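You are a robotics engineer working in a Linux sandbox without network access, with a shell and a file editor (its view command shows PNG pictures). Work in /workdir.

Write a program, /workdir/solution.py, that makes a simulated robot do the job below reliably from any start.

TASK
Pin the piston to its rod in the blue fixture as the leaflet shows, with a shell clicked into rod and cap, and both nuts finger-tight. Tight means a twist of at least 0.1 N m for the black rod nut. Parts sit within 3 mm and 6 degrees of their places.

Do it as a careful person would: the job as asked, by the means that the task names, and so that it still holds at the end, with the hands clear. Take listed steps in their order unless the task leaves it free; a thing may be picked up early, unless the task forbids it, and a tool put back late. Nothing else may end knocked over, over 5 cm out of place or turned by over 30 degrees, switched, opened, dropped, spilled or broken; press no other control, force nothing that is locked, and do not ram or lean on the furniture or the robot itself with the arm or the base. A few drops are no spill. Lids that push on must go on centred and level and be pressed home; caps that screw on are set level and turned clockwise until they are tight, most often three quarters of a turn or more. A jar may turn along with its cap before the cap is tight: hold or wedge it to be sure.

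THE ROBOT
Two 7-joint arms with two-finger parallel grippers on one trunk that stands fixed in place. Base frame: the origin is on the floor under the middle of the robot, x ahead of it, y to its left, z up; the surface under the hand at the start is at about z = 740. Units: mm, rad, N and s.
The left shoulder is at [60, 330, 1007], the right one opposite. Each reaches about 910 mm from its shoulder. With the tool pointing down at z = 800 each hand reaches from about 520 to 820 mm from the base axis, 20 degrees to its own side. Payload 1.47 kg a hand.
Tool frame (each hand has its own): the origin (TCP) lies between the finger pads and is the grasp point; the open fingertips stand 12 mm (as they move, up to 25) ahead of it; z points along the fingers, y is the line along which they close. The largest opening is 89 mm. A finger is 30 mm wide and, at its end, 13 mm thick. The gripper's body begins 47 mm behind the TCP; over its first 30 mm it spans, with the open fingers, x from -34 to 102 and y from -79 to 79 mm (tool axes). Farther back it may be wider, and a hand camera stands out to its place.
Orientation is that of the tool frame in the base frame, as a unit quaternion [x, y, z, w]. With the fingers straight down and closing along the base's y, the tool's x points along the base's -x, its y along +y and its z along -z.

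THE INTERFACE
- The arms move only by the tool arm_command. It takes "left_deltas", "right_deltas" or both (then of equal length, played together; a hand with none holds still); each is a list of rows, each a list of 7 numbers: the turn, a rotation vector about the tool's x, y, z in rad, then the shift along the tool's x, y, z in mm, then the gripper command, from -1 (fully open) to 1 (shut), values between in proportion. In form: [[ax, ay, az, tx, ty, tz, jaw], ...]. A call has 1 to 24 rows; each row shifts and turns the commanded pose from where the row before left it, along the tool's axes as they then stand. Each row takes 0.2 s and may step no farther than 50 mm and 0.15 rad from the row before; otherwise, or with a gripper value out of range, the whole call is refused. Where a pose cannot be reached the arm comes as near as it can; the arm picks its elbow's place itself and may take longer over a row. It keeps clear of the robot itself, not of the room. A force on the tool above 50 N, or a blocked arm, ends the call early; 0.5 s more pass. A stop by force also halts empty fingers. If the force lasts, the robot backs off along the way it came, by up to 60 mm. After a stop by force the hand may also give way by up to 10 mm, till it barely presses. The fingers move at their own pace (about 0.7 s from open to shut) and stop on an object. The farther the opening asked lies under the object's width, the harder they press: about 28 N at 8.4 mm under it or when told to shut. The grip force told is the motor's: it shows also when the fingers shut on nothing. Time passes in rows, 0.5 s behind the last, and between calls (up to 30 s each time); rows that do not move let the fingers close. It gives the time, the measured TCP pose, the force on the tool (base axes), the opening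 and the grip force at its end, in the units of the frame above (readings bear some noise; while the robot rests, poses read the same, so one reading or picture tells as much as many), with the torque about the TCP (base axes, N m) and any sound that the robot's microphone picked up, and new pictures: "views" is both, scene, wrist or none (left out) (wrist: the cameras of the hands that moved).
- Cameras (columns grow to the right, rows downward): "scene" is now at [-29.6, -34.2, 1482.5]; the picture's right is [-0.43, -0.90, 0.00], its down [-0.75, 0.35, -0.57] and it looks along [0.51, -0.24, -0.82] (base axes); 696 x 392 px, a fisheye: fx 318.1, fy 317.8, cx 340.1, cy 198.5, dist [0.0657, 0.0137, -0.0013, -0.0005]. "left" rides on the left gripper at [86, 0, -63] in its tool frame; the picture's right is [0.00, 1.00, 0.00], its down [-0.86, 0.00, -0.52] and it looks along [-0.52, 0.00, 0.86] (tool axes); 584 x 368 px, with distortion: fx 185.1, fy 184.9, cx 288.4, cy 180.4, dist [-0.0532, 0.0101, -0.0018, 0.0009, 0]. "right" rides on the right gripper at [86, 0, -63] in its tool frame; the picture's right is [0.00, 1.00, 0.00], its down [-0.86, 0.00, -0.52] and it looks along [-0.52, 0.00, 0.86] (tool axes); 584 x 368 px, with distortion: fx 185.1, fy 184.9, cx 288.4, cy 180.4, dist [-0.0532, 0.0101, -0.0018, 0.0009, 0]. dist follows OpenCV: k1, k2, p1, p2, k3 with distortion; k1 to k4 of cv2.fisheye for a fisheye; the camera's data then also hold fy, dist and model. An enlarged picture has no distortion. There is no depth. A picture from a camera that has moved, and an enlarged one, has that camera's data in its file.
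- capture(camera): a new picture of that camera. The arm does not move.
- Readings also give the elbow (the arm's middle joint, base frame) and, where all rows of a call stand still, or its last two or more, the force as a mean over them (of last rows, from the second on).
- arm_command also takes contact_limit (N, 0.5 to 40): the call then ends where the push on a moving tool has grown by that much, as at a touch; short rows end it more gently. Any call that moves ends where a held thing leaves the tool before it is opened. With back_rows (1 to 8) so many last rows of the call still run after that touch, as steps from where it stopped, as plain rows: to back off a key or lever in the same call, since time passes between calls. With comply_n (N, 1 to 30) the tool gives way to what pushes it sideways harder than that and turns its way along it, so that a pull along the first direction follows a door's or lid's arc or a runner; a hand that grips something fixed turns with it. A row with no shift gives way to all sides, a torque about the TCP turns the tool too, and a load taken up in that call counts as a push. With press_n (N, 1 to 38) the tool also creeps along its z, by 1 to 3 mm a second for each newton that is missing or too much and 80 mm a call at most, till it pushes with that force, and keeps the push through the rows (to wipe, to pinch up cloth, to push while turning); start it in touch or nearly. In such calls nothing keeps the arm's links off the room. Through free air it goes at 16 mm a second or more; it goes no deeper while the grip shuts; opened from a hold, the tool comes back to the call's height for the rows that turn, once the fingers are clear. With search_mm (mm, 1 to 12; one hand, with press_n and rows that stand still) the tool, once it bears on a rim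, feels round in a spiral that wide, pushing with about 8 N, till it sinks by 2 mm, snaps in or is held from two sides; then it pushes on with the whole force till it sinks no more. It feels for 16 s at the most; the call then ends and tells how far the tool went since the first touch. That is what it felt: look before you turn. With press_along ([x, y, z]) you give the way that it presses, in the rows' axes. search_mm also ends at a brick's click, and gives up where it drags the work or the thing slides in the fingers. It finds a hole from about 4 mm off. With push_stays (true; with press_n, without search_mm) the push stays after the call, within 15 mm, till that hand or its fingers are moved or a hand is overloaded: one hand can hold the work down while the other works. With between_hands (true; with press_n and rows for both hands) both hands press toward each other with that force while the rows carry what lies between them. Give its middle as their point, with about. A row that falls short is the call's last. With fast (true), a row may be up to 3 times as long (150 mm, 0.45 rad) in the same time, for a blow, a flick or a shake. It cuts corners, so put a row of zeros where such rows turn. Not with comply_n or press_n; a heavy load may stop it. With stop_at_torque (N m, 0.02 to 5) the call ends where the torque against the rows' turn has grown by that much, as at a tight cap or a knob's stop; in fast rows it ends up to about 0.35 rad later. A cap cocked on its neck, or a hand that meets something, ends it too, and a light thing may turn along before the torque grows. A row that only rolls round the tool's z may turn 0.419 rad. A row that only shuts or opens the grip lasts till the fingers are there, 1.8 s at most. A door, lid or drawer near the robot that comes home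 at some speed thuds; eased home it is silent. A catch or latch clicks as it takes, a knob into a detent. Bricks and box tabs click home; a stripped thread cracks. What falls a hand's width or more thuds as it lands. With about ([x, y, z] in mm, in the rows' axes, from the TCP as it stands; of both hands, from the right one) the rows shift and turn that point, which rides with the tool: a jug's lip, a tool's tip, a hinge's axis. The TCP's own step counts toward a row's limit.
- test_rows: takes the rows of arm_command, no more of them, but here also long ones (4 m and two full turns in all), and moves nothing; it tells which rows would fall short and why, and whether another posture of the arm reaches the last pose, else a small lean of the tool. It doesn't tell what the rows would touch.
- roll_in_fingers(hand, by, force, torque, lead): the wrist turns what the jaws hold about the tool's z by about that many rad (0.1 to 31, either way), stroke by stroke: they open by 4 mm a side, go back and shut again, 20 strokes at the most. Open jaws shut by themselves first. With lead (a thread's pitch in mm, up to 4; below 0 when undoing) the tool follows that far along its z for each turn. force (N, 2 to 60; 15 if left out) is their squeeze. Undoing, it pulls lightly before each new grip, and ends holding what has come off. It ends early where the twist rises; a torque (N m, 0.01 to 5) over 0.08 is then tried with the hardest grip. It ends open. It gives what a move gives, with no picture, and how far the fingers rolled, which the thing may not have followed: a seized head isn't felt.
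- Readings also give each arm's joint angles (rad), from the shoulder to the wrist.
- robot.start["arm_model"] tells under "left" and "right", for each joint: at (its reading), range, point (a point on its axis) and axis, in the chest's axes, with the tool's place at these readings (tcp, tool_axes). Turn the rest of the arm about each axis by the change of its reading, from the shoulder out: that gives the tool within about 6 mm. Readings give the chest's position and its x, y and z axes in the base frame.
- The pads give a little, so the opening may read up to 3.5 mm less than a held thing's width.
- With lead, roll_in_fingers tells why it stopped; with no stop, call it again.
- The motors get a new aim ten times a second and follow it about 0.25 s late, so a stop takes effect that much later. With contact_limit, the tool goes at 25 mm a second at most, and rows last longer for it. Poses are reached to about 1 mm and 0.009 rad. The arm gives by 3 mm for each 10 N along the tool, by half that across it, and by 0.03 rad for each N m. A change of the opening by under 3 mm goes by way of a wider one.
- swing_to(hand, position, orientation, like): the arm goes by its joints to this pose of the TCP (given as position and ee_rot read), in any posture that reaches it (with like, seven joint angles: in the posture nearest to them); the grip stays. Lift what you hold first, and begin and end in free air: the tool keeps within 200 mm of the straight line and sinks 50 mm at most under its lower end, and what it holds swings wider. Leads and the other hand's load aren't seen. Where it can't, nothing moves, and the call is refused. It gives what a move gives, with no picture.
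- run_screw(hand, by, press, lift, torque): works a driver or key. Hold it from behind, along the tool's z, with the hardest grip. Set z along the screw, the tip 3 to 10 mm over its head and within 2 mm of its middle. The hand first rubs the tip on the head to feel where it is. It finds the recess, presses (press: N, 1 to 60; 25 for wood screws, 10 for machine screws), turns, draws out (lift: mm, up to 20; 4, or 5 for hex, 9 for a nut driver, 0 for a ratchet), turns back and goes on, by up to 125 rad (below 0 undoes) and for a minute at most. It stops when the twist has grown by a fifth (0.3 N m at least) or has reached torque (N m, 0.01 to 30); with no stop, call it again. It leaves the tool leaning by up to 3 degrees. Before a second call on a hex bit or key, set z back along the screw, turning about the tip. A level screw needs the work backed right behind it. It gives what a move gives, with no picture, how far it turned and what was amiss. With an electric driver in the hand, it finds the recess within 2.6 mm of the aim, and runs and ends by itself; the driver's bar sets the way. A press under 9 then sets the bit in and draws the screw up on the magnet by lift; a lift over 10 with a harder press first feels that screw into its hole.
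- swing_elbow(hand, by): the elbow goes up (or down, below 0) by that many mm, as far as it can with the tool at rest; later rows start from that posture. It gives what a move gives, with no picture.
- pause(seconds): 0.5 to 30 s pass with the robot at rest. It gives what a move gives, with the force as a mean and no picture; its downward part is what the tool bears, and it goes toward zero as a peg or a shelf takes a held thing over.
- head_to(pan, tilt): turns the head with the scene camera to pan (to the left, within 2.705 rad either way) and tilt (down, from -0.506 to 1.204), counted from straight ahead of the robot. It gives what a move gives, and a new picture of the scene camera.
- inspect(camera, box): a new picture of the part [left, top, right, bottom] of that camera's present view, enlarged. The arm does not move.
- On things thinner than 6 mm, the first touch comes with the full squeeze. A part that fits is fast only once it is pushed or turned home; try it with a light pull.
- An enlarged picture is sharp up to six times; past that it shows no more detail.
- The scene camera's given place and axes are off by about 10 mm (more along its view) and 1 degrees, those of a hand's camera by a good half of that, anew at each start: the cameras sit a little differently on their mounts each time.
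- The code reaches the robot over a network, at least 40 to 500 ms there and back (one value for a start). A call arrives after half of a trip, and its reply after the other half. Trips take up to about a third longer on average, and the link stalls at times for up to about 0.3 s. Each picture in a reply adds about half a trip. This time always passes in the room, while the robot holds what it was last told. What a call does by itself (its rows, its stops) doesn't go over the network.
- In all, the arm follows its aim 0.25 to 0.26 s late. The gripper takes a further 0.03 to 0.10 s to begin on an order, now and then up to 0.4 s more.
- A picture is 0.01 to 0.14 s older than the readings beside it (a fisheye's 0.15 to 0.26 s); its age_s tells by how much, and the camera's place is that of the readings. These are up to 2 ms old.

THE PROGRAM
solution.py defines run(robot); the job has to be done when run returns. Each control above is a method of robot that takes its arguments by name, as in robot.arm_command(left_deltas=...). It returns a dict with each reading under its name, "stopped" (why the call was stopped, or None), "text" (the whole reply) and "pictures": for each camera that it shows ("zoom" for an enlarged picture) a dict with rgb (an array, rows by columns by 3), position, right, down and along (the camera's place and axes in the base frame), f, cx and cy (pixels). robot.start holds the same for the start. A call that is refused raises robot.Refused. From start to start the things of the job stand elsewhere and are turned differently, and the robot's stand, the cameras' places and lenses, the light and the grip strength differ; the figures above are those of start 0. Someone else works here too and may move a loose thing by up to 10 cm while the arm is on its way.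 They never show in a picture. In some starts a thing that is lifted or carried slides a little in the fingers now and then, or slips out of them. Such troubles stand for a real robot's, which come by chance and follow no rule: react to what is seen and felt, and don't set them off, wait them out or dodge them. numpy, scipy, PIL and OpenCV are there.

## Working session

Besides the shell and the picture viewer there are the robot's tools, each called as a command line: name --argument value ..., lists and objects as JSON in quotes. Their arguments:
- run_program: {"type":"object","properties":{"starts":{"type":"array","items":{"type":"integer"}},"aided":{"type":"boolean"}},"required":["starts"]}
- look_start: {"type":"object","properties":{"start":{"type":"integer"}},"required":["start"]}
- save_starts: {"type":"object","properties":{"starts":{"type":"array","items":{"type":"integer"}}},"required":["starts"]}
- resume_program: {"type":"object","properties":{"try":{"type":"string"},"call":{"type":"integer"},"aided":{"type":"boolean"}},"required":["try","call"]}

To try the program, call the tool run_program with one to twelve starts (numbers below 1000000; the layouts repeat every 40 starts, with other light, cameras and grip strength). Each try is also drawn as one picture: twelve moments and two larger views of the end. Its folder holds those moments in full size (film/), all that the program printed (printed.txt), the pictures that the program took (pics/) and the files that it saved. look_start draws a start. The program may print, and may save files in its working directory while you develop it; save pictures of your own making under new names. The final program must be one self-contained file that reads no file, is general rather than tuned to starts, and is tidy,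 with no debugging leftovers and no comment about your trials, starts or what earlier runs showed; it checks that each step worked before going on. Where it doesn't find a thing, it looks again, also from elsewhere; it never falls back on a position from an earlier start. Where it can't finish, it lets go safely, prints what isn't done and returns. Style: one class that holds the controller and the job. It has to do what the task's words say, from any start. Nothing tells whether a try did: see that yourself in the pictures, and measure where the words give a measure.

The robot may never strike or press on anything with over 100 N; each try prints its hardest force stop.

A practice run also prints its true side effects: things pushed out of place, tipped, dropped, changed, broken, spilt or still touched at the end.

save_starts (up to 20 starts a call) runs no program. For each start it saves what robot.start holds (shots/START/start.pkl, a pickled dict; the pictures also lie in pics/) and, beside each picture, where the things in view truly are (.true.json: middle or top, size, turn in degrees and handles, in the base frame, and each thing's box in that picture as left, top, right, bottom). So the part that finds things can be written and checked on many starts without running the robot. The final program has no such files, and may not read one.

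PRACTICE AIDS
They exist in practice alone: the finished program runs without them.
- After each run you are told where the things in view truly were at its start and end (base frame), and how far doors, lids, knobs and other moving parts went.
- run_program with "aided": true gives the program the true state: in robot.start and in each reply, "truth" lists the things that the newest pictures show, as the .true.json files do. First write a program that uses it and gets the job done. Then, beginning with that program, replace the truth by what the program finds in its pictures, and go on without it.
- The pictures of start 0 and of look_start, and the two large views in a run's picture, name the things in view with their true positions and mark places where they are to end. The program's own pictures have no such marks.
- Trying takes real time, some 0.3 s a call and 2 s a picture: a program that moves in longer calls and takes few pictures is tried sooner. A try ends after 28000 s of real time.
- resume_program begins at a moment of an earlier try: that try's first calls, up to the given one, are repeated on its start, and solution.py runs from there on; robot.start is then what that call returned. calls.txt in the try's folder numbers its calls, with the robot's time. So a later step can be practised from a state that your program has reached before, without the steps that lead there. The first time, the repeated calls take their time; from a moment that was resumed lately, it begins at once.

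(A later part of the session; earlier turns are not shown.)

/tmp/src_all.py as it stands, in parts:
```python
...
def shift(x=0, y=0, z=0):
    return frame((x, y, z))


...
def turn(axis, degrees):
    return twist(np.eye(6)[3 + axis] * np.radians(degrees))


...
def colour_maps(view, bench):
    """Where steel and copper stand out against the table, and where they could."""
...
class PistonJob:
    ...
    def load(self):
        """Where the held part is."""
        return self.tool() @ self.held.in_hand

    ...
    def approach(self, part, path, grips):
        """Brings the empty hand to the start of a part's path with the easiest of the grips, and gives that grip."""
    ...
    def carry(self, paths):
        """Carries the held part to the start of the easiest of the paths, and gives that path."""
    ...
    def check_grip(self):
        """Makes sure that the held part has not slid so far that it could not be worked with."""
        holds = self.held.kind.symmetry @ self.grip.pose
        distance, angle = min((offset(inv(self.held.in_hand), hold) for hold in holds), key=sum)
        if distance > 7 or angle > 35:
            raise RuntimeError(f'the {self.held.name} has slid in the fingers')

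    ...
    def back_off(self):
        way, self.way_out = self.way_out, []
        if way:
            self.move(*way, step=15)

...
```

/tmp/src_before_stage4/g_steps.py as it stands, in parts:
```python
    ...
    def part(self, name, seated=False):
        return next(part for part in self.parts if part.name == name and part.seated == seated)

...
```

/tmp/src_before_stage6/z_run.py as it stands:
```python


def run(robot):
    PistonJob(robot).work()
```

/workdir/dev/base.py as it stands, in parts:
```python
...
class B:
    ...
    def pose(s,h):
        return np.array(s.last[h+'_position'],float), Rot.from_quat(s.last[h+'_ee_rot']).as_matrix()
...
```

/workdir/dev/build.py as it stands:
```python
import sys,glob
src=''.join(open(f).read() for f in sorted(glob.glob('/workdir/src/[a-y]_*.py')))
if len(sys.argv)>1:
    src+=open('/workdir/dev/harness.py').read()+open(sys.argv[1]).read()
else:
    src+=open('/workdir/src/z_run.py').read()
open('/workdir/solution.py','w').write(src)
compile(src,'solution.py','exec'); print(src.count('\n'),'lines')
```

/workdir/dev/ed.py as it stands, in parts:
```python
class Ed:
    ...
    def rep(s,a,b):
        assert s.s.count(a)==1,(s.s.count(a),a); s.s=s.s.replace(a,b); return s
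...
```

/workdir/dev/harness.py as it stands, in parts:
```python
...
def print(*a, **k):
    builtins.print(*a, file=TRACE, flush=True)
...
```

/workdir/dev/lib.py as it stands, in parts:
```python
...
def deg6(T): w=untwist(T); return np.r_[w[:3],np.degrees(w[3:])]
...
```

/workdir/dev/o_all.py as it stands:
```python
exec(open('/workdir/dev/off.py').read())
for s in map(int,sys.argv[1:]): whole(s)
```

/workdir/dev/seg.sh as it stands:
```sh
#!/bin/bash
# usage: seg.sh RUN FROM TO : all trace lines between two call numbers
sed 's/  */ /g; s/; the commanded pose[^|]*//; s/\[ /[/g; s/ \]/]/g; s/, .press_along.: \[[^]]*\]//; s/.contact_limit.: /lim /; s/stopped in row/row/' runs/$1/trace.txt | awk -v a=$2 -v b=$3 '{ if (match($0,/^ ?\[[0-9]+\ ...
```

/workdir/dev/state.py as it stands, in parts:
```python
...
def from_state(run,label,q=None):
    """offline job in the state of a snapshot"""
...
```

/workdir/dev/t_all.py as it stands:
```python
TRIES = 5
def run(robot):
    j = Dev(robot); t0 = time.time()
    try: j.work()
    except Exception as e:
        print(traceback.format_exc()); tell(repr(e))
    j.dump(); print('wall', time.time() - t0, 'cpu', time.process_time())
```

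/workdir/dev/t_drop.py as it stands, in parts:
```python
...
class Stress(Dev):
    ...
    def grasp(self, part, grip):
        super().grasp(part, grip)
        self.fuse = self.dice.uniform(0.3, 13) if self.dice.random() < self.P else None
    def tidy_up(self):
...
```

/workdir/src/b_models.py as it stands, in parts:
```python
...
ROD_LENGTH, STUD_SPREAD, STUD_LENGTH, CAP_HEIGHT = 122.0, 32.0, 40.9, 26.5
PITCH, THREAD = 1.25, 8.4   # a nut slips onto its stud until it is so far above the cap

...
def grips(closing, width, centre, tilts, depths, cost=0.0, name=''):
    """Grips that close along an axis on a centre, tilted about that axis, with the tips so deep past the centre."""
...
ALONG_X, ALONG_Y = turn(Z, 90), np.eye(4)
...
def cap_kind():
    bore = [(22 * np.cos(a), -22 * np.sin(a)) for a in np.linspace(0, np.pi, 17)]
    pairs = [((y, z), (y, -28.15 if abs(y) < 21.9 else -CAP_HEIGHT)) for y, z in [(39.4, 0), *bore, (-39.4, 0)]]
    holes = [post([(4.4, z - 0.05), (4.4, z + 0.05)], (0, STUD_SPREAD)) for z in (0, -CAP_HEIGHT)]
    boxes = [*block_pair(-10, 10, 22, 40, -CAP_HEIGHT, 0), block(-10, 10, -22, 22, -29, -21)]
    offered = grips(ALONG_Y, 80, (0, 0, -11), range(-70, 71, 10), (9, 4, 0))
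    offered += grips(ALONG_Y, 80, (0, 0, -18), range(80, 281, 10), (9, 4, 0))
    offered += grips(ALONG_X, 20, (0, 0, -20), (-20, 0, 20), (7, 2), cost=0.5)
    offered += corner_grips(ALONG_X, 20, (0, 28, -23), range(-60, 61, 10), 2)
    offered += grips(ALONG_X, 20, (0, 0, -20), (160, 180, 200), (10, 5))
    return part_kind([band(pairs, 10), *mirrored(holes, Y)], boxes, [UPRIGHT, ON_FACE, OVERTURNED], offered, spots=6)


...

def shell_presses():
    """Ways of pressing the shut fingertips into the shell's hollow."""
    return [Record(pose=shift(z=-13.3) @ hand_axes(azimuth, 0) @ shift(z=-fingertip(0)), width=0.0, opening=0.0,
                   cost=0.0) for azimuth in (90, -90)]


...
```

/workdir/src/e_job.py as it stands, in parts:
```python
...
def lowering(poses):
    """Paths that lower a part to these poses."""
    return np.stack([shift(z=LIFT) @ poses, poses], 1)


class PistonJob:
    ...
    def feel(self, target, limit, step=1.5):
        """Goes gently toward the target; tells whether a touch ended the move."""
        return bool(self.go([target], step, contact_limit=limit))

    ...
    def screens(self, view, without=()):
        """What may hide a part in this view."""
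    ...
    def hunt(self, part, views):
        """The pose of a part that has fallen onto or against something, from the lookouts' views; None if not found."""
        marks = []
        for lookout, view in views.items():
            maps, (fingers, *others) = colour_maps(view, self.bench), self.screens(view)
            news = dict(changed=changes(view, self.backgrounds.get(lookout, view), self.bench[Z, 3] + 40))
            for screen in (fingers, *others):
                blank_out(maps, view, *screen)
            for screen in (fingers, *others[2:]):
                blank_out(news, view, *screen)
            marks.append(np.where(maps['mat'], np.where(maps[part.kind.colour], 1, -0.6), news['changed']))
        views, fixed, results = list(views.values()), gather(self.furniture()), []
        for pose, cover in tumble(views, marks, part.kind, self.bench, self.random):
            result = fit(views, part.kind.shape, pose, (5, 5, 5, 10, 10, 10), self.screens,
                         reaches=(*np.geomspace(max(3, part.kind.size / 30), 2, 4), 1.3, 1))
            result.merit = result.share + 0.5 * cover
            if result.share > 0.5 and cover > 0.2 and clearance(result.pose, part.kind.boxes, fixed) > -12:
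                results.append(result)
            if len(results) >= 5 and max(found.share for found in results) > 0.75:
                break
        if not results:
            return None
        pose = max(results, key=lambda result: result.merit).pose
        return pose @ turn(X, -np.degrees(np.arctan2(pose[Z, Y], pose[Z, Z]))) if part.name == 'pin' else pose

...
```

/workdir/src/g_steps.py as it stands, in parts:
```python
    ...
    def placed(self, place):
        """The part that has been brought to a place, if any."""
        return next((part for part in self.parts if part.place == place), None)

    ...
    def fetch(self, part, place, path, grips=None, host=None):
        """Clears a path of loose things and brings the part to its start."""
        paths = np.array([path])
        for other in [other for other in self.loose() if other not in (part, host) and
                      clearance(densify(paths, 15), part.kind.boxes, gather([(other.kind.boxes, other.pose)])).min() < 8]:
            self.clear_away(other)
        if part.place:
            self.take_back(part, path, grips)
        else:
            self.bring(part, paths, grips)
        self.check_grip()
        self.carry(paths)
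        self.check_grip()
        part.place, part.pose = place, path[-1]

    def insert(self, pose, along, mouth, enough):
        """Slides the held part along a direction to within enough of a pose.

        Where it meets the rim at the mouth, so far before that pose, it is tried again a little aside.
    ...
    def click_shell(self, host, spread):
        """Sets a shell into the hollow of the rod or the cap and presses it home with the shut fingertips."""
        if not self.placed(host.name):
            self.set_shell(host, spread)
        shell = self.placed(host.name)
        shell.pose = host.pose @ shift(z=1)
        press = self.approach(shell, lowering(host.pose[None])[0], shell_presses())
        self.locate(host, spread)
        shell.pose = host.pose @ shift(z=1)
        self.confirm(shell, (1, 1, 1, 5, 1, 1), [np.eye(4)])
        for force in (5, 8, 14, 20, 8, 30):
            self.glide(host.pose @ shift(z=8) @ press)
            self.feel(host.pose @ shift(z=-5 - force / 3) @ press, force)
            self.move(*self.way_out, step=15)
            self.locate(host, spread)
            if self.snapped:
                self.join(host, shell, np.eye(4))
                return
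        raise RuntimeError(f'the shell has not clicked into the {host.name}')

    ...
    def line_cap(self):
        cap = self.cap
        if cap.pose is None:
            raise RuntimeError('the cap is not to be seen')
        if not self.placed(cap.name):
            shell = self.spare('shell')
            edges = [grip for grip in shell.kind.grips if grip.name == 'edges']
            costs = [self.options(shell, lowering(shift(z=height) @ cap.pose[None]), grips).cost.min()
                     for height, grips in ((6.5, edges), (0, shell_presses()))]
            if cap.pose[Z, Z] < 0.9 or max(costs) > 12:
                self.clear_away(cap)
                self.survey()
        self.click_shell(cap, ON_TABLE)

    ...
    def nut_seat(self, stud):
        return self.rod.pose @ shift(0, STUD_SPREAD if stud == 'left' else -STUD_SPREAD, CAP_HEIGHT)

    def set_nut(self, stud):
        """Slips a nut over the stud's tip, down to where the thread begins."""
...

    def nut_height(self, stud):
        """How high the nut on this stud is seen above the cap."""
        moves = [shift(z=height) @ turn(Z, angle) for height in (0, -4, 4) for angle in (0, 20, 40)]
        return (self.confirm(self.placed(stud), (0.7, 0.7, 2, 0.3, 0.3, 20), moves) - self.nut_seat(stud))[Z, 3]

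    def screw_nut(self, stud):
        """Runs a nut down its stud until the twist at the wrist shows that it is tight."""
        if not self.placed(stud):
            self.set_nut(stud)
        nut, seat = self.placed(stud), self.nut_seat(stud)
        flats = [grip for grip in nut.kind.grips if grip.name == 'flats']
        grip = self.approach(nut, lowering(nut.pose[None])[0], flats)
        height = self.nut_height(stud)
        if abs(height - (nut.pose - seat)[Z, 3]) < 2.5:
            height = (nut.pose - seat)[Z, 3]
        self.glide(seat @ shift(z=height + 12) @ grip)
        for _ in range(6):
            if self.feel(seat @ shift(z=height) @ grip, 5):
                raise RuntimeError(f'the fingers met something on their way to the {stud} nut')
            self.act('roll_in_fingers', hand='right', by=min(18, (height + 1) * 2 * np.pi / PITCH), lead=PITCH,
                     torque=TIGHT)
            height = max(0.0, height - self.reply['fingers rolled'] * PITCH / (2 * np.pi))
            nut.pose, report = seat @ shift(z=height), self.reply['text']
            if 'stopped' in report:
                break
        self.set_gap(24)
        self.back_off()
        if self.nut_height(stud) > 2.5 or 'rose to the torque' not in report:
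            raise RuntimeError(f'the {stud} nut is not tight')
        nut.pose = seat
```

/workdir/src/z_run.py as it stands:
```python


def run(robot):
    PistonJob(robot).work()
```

```bash
cd /workdir; W=190 bash dev/seg.sh 029_start33 250 300 | grep -v "arm_c\|swing"; ls runs/029_start17 runs/029_start33
```

```text
>> hand shell share 1.00 n251 change [-0.66 0.24 -0.09 0.04 1.17 0.38] at [-131.5 241.89 62.12 -1.21 -0.26 26.81] [([-131.5, 243.8, 51.9], -63.0, 1), ([-254.6, 115.9, 10.8], -104.0, 0)]
>> hand shell share 1.00 n249 change [-0.04 0.3 0.31 -0.04 0.18 -0.04] at [0.78 -1.38 223.45 -0.63 0.25 0.12] [([1.2, 0.6, 212.8], -90.0, 0), ([-254.6, 115.9, 10.8], -104.0, 0)]
>> see rod share 0.80 n230 change [0.12 -0.66 0.04 0.03 -0.26 0.02] at [0.09 -1.05 153.9 -0.3 0.02 0.03] [([0.2, 0.6, 107.8], -90.0, 0)]
DROP shell [0.65 -1.08 210.44 -0.63 0.15 0.22]
Trouble: the shell has slipped.
== snapshot trouble260 call 260
>> survey cap[-228. -129. 14.] shell[-255. 115. 11.] nut[-236. 56. 5.] nut[-84. -128. 5.]
LANDED shell [([0.0, 1.0, 146.0], -87.0, 0), ([-255.0, 116.0, 11.0], -104.0, 0)]
>> see rod share 0.75 n191 change [0.27 0.3 -0.01 0.09 -0.1 -0.25] at [0.36 -0.76 153.89 -0.21 -0.08 -0.22] [([0.2, 0.6, 107.8], -90.0, 0)]
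>> see shell share 1.00 n111 change [-0.18 -0.05 0.25 0.02 0.18 2.45] at [0.18 -0.8 155.15 -0.19 0.09 2.23] [([0.2, 0.6, 145.8], -87.0, 0), ([-254.6, 115.9, 10.8], -104.0, 0)]
 glide err [0.15 0.8 0.21 0.07 -0.32 -0.14]
>> see rod share 0.79 n187 change [-0.11 0.1 -0. 0.06 -0.19 0.09] at [0.25 -0.65 153.89 -0.15 -0.27 -0.13] [([0.2, 0.6, 107.8], -90.0, 0)]
== snapshot line_cap4 call 279
>> survey cap[-228. -129. 14.] shell[-255. 115. 11.] nut[-236. 56. 5.] nut[-84. -128. 5.]
>> plan shell cost 6.8 edges t0a76U -> t0a67U 0.3s
>> see shell share 1.00 n271 change [-0.08 0.63 0.09 -0.05 0.01 0.4] at [-254.63 115.44 21.72 -0.05 0.01 -13.78] [([0.2, 0.6, 143.8], -88.0, 0), ([-254.6, 115.9, 10.8], -104.0, 0)]
 glide err [-0.14 -0.97 0.26 0.2 0.28 -0.15]
>> hand shell share 1.00 n165 change [0.65 0.27 -0.23 0.02 0.45 0.03] at [-253.76 114.82 60.95 0.39 -0.14 -13.87] [([0.2, 0.6, 143.8], -88.0, 0), ([-253.6, 114.9, 50.8], -104.0, 0)]
runs/029_start17:
calls.txt
film.png
hunt_516_5.pkl
hunt_552_5.pkl
hunt_588_5.pkl
hunt_624_5.pkl
hunt_660_5.pkl
hunt_696_5.pkl
hunt_732_5.pkl
hunt_768_5.pkl
log.pkl
printed.txt
solution.py
state_line_cap4.pkl
state_line_rod3.pkl
state_make_room0.pkl
state_push_pin3.pkl
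state_seat_pin2.pkl
state_seat_piston0.pkl
state_seat_rod1.pkl
state_trouble154.pkl
state_trouble199.pkl
state_trouble426.pkl
state_trouble516.pkl
state_trouble552.pkl
state_trouble588.pkl
state_trouble624.pkl
state_trouble660.pkl
state_trouble696.pkl
state_trouble732.pkl
state_trouble768.pkl
trace.txt

runs/029_start33:
calls.txt
film.png
hunt_549_7.pkl
hunt_579_7.pkl
printed.txt
solution.py
state_lambda6.pkl
state_lambda7.pkl
state_line_cap4.pkl
state_line_rod3.pkl
state_make_room0.pkl
state_push_pin3.pkl
state_seat_cap5.pkl
state_seat_pin2.pkl
state_seat_piston0.pkl
state_seat_rod1.pkl
state_trouble260.pkl
state_trouble346.pkl
state_trouble499.pkl
state_trouble516.pkl
state_trouble549.pkl
trace.txt
```

```bash
cd /workdir; cat > /tmp/e.py <<'E'
exec(open('/workdir/dev/ed.py').read())
with Ed('g_steps.py') as e:
    e.rep("""        self.carry(paths)
        self.check_grip()
        part.place, part.pose = place, path[-1]
""", """        try:
            self.carry(paths)
        finally:
            if norm((self.load() - path[0])[:2, 3]) < 20:   # should it slip here, it may fall into its place
                part.place, part.pose = place, path[-1]
        self.check_grip()
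""")
    e.rep("""    def nut_height(self, stud):""", """    def settle_nut(self, stud):
        \"\"\"Taps the stud's tip, so that a nut that has come to lie on it askew slides down.\"\"\"
        tip = self.nut_seat(stud) @ shift(z=STUD_LENGTH - CAP_HEIGHT)
        press = self.approach(self.placed(stud), lowering(tip[None])[0], presses(0))
        self.feel(tip @ press, 3)
        self.back_off()

    def nut_height(self, stud):""")
    e.rep("""            self.set_nut(stud)
        nut, seat""", """            self.set_nut(stud)
        elif self.mishaps:
            self.settle_nut(stud)
        nut, seat""")
    e.rep("lowering(host.pose[None])[0], shell_presses())", "lowering(host.pose[None])[0], presses(SHELL_DEPTH))")
    e.rep("(0, shell_presses()))]", "(0, presses(SHELL_DEPTH)))]")
with Ed('b_models.py') as e:
    e.rep('''def shell_presses():
    """Ways of pressing the shut fingertips into the shell's hollow."""
    return [Record(pose=shift(z=-13.3) @''', '''def presses(depth):
    """Ways of pressing down with the shut fingertips, so far under a part's origin."""
    return [Record(pose=shift(z=-depth) @''')
    e.rep("""PITCH, THREAD =""", """SHELL_DEPTH = 13.3          # so deep do the shut fingertips go into a shell's hollow
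PITCH, THREAD =""")
    e.rep("""    offered += grips(ALONG_X, 20, (0, 0, -20), (160, 180, 200), (10, 5))
""", """    offered += grips(ALONG_X, 20, (0, 0, -20), (160, 180, 200), (10, 5))
    offered += grips(turn(X, 90), CAP_HEIGHT, (0, 29, -CAP_HEIGHT / 2), (70, 90, 110, -70, -90, -110), (3,), cost=6)
""")
with Ed('e_job.py') as e:
    e.rep("""        marks = []
        for lookout, view in views.items():
            maps, (fingers, *others) = colour_maps(view, self.bench), self.screens(view)
""", """        marks, unlike = [], [other for other in self.parts if other.kind.colour == 'steel' != part.kind.colour]
        for lookout, view in views.items():
            maps, (fingers, *others) = colour_maps(view, self.bench), self.screens(view, without=unlike)
""")
E
python3 /tmp/e.py; python3 dev/build.py dev/t_all.py; grep -n "shell_presses" -r src dev/*.py | head; python3 - <<'E'
exec(open('/workdir/dev/off.py').read())
import pickle,glob
print(len(cap_kind().grips), [g.cost for g in cap_kind().grips[-14:]])
exec(open('/workdir/dev/state.py').read())
print(sorted(glob.glob('/workdir/runs/029_start39/state_tr*')))
E
cat dev/state.py
```

```text
2199 lines
278 [0.4, 0.4, 6.0, 6.0, 6.0, 6.0, 6.0, 6.0, 6.0, 6.0, 6.0, 6.0, 6.0, 6.0]
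['/workdir/runs/029_start39/state_trouble121.pkl', '/workdir/runs/029_start39/state_trouble277.pkl', '/workdir/runs/029_start39/state_trouble411.pkl', '/workdir/runs/029_start39/state_trouble445.pkl', '/workdir/runs/029_start39/state_trouble590.pkl', '/workdir/runs/029_start39/state_trouble598.pkl', '/workdir/runs/029_start39/state_trouble605.pkl', '/workdir/runs/029_start39/state_trouble612.pkl', '/workdir/runs/029_start39/state_trouble619.pkl', '/workdir/runs/029_start39/state_trouble626.pkl', '/workdir/runs/029_start39/state_trouble633.pkl', '/workdir/runs/029_start39/state_trouble640.pkl', '/workdir/runs/029_start39/state_trouble647.pkl', '/workdir/runs/029_start39/state_trouble79.pkl', '/workdir/runs/029_start39/state_trouble96.pkl']
exec(open('/workdir/dev/off.py').read())
def from_state(run,label,q=None):
    """offline job in the state of a snapshot"""
    st=pickle.load(open(f'/workdir/runs/{run}/state_{label}.pkl','rb')); s=int(run.split('start')[1])
    j=Off(Fake(s%40)); j.bench=st['bench']; P=list(j.parts)
    for h,p,T in st['joins']: j.join(P[h],P[p],T)
    for n,_,T,place in st['parts']: P[n].pose,P[n].place=T,place
    j.surveyed=True
    j.robot.q=np.array(st['q'] if q is None else q); j.robot.gap=89 if not st['held'] else st['held'][2]['width']
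    if st['held']:
        n,T,g=st['held']; j.held=P[n]; j.held.in_hand=T; j.grip=Record(**g); j.robot.width=j.grip.width; j.jaw=1.
    j.reply={**j.reply,**j.robot.rep()}; j.aimed=j.tool()
    return j
```

```bash
cd /workdir; python3 - <<'E'
exec(open('/workdir/dev/state.py').read())
j=from_state('029_start39','trouble598')
print(deg6(inv(j.bench)@j.cap.pose))
for step in (j.seat_cap,):
    try: step()
    except Exception as e: print(repr(e))
print(j.line)
E
```

```text
[-74.73 -11.73  10.   -74.24  65.94  74.25]
 23:t0a-173U>L b[0,0,0] 6:t30a-90D>t60a0U
```

```bash
cd /workdir; grep -B9 "missed the shell" runs/02[789]*/trace.txt | cut -c6-260 | sed 's/.trace.txt//'
```

```text
027_start8->> see shell share 1.00 n277 change [ 0.03  0.64 -0.01  0.01  0.01  0.43] at [-213.67   93.34   21.6     0.01    0.01   -0.42] [([-240.7, 203.5, 10.8], -119.0, 0), ([-212.7, 92.5, 10.8], -90.0, 0)]
027_start8-  [229] t353 arm_c n2  at [-213.21   93.04   67.56] F[ 0.2 -0.4 -0.3] M[ 0.    0.02 -0.02] gap 27.5  
027_start8-  [230] t354 arm_c n1  at [-213.81   93.94   63.76] F[-0.3  0.5  0.3] M[0.01 0.01 0.  ] gap 27.5  
027_start8-  [231] t355 arm_c n1  at [-213.81   93.84   61.16] F[-0.4 -0.5  0.5] M[-0.01  0.01  0.03] gap 27.5  
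027_start8-   glide err [-0.14  0.5   0.36 -0.1   0.07  0.06]
027_start8-  [232] t357 arm_c n7 {'contact_limit': 5} at [-214.91   94.84   28.46] F[-0.1  0.3  0.5] M[ 0.01 -0.01 -0.01] gap 27.5  
027_start8-  [233] t358 arm_c n3 {'contact_limit': 5} at [-212.51   93.64   26.36] F[-0.2  0.   0. ] M[-0.01 -0.01  0.02] gap 27.5  
027_start8-  [234] t359 arm_c n1  at [-212.71   93.64   26.26] F[-0.1 -0.2  0.4] M[ 0.    0.01 -0.01] gap 0.0  
027_start8-  [235] t360 arm_c n1  at [-212.71   93.64   26.26] F[ 0.2 -0.1  0. ] M[-0.02  0.01 -0.01] gap 28.0  
027_start8:Trouble: the fingers missed the shell.

029_start11->> see shell share 1.00 n273 change [-0.03 -0.67 -0.15 -0.06  0.    0.84] at [-235.61  160.16   21.47   -0.05    0.01    4.75] [([0.6, 0.0, 143.7], -90.0, 0), ([-235.6, 160.8, 10.7], -85.0, 0)]
029_start11-  [353] t451 arm_c n2  at [-235.86  159.86   68.53] F[-0.2 -0.4  1.1] M[ 0.    0.   -0.04] gap 27.7  
029_start11-  [354] t452 arm_c n2  at [-235.66  160.76   63.03] F[-0.8  0.3 -0.3] M[0.   0.01 0.  ] gap 27.7  
029_start11-  [355] t453 arm_c n1  at [-235.56  160.66   61.13] F[ 0.3 -1.3 -1.4] M[ 0.03  0.   -0.03] gap 27.7  
029_start11-   glide err [ 0.05  0.47  0.46 -0.2   0.03  0.  ]
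029_start11-  [356] t455 arm_c n7 {'contact_limit': 5} at [-235.46  160.27   28.93] F[ 0.2 -0.1 -0.5] M[ 0.   -0.03  0.03] gap 27.7  
029_start11-  [357] t456 arm_c n3 {'contact_limit': 5} at [-235.46  160.47   25.73] F[-0.3 -0.3  0.2] M[ 0.03 -0.03 -0.02] gap 27.7  
029_start11-  [358] t457 arm_c n1  at [-235.56  160.67   25.33] F[0.4 0.5 0.3] M[0.01 0.   0.  ] gap 0.1  
029_start11-  [359] t458 arm_c n1  at [-235.56  160.67   25.43] F[-0.3  0.3 -0.1] M[-0.01  0.01  0.  ] gap 28.4  
029_start11:Trouble: the fingers missed the shell.

029_start18->> see shell share 1.00 n273 change [-0.06  1.12 -0.01  0.01 -0.01  0.51] at [-252.5   173.67   21.63    0.01   -0.01   16.13] [([-180.4, 110.6, 11.1], -106.0, 0), ([-253.2, 173.8, 11.1], -74.0, 0)]
029_start18-  [292] t382 arm_c n2  at [-252.18  173.11   67.16] F[0.  0.  0.3] M[ 0.   -0.03  0.04] gap 27.4  
029_start18-  [293] t382 arm_c n1  at [-252.88  173.21   63.16] F[-1.  -0.1  0.2] M[-0.03 -0.02 -0.03] gap 27.4  
029_start18-  [294] t383 arm_c n1  at [-252.68  172.91   61.16] F[-0.1  0.1 -0.3] M[ 0.02 -0.01 -0.02] gap 27.4  
029_start18-   glide err [-0.17 -0.74  0.34 -0.09  0.21 -0.16]
029_start18-  [295] t385 arm_c n7 {'contact_limit': 5} at [-252.98  174.82   29.16] F[ 1.   0.3 -0.3] M[-0.03 -0.01  0.  ] gap 27.4  
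029_start18-  [296] t387 arm_c n3 {'contact_limit': 5} at [-251.58  174.21   26.26] F[0.4 0.5 0.8] M[-0.01  0.03  0.01] gap 27.4  
029_start18-  [297] t388 arm_c n1  at [-251.68  174.31   26.26] F[-0.5  0.  -0.3] M[0.   0.01 0.05] gap 0.0  
029_start18-  [298] t389 arm_c n1  at [-251.68  174.31   26.26] F[ 0.5  0.6 -0.6] M[-0.02 -0.06 -0.01] gap 27.9  
029_start18:Trouble: the fingers missed the shell.
```

```bash
cd /workdir; grep -A40 "missed the shell" runs/02[789]*/trace.txt | grep -E ">> (survey|see shell|plan)" | cut -c6-260 | sed 's/.trace.txt//'; grep -h -A8 ">> see shell" runs/02[789]*/trace.txt | grep -E "n1  at .* gap 1[0-9]\." | sed -E 's/.*at \[(.*)\] F.*gap/\1/' | awk '{print $3, $4}' | sort -n | awk '{printf "%s/%s ", $1, $2}'
```

```text
027_start8->> survey cap[-87.  95.  14.] shell[-278.  123.   11.] shell[-241.  203.   11.] nut[-125. -169.    5.] nut[-149.  198.    5.]
027_start8->> plan shell cost 5.4 edges t0a79U -> t1a-90U 0.4s
027_start8->> see shell share 1.00 n277 change [ 0.28 -0.03 -0.08  0.05  0.    0.3 ] at [-277.56  122.73   21.54    0.05    0.01  -11.16] [([-240.7, 203.5, 10.8], -119.0, 0), ([-276.7, 122.5, 10.8], -101.0, 0)]
029_start11->> survey cap[-110.  145.   14.] shell[-266.  101.   11.] nut[-210.  113.    5.] nut[  -3. -126.    5.]
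029_start11->> plan shell cost 4.8 edges t0a-71U -> t0a-30U 0.4s
029_start11->> see shell share 1.00 n272 change [ 0.04 -0.81 -0.13 -0.06 -0.01  0.96] at [-265.48   99.9    21.49   -0.06   -0.     20.28] [([0.6, 0.0, 143.7], -90.0, 0), ([-265.5, 100.8, 10.7], -70.0, 0)]
029_start18->> survey cap[   4. -116.   14.] shell[-237.  238.   11.] shell[-180.  110.   11.] nut[-19. 263.   5.] nut[-81.  61.   5.]
029_start18->> plan shell cost 4.9 edges t0a110U -> t1a90U 0.3s
029_start18->> see shell share 1.00 n273 change [ 0.14  0.7  -0.04  0.   -0.    0.21] at [-236.84  238.25   21.6     0.     -0.     19.98] [([-180.4, 110.6, 11.1], -106.0, 0), ([-238.1, 238.8, 11.1], -70.0, 0)]
25.04/16.9 25.1/17.1 25.2/16.8 25.25/17.2 25.28/16.7 25.37/16.9 25.37/17.2 25.44/17.3 25.46/16.8 25.46/17.0 25.47/16.5 25.52/17.1 25.54/17.5 25.57/17.1 25.62/17.3 25.63/16.8 25.68/17.0 25.7/16.7 25.71/16.8 25.71/17.4 25.83/17.1 25.85/17.0 25.86/16.7 25.88/16.5 25.88/17.0 25.89/17.3 25.9/17.4 25.91/16.8 25.96/17.1 25.97/17.1 25.98/17.1 26.02/16.6 26.05/16.6 26.06/17.2 26.11/17.3 26.12/17.2 26.2/17.4 26.21/17.2 26.23/16.6 26.23/17.0 26.26/17.2 26.33/16.8 26.34/16.9 26.39/16.6 26.42/17.1 26.43/16.7 26.44/16.9 26.44/17.2 26.48/17.2 26.62/16.5 26.72/16.5 26.85/16.9 26.95/17.0 26.96/16.9 30.53/16.6 38.24/17.3 
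```

```bash
cd /workdir; sed -i "s/if self.dice.random() < self.P else None/if self.dice.random() < dict(nut=0.55, shell=0.45).get(part.name, 0.33) else None/" dev/t_drop.py; python3 dev/build.py dev/t_drop.py; (OMP_NUM_THREADS=1 python3 dev/o_all.py 0 > /tmp/a.txt & OMP_NUM_THREADS=1 python3 dev/o_all.py 12 > /tmp/b.txt; wait); cut -c1-600 /tmp/a.txt /tmp/b.txt; tail -3 solution.py
```

```text
2234 lines
0  |room |piston 9sk:t40a-169U>t40a0U D1 |rod 9en:t5a-6D>t95a0D b[0,0,0] |pin 9en:t15a180D>t15a-0D D0 D0 D0 D1 |push |shell1 2ed:t0a-72U>t0a-90U b[0,0,0] |shell2 2ed:t0a90U>t0a71U |cap 21:t10a161D>L 16:t60a-120U>L b[0,0,0] 9:t30a120D>t60a0U D2 |nut1 7fl:t0a155U>t0a0U |nut2 3fl:t0a-2U>t0a0U |nut3 76s n448
12  |room |piston 17:t30a-113D>L b[0,0,0] 8sk:t50a-90U>t50a0U b[20,12,24] |rod 11en:t0a180U>t90a0D b[0,0,0] |pin 9en:t15a180D>t15a-0D D2 |push |shell1 2ed:t0a-96U>t0a-90U b[0,0,0] |shell2 3ed:t0a-127U>t0a-10U |cap 19:t60a80U>L b[0,0,0] 9:t10a30U>t80a-0D b[0,0,0] |nut1 3fl:t0a41U>t0a0U b[0,0,0] |nut2 3fl:t0a39U>t0a0U b[0,0,0] |nut3 62s n477
    except Exception as e:
        print(traceback.format_exc()); tell(repr(e))
    j.dump(); print('wall', time.time() - t0, 'cpu', time.process_time())
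```

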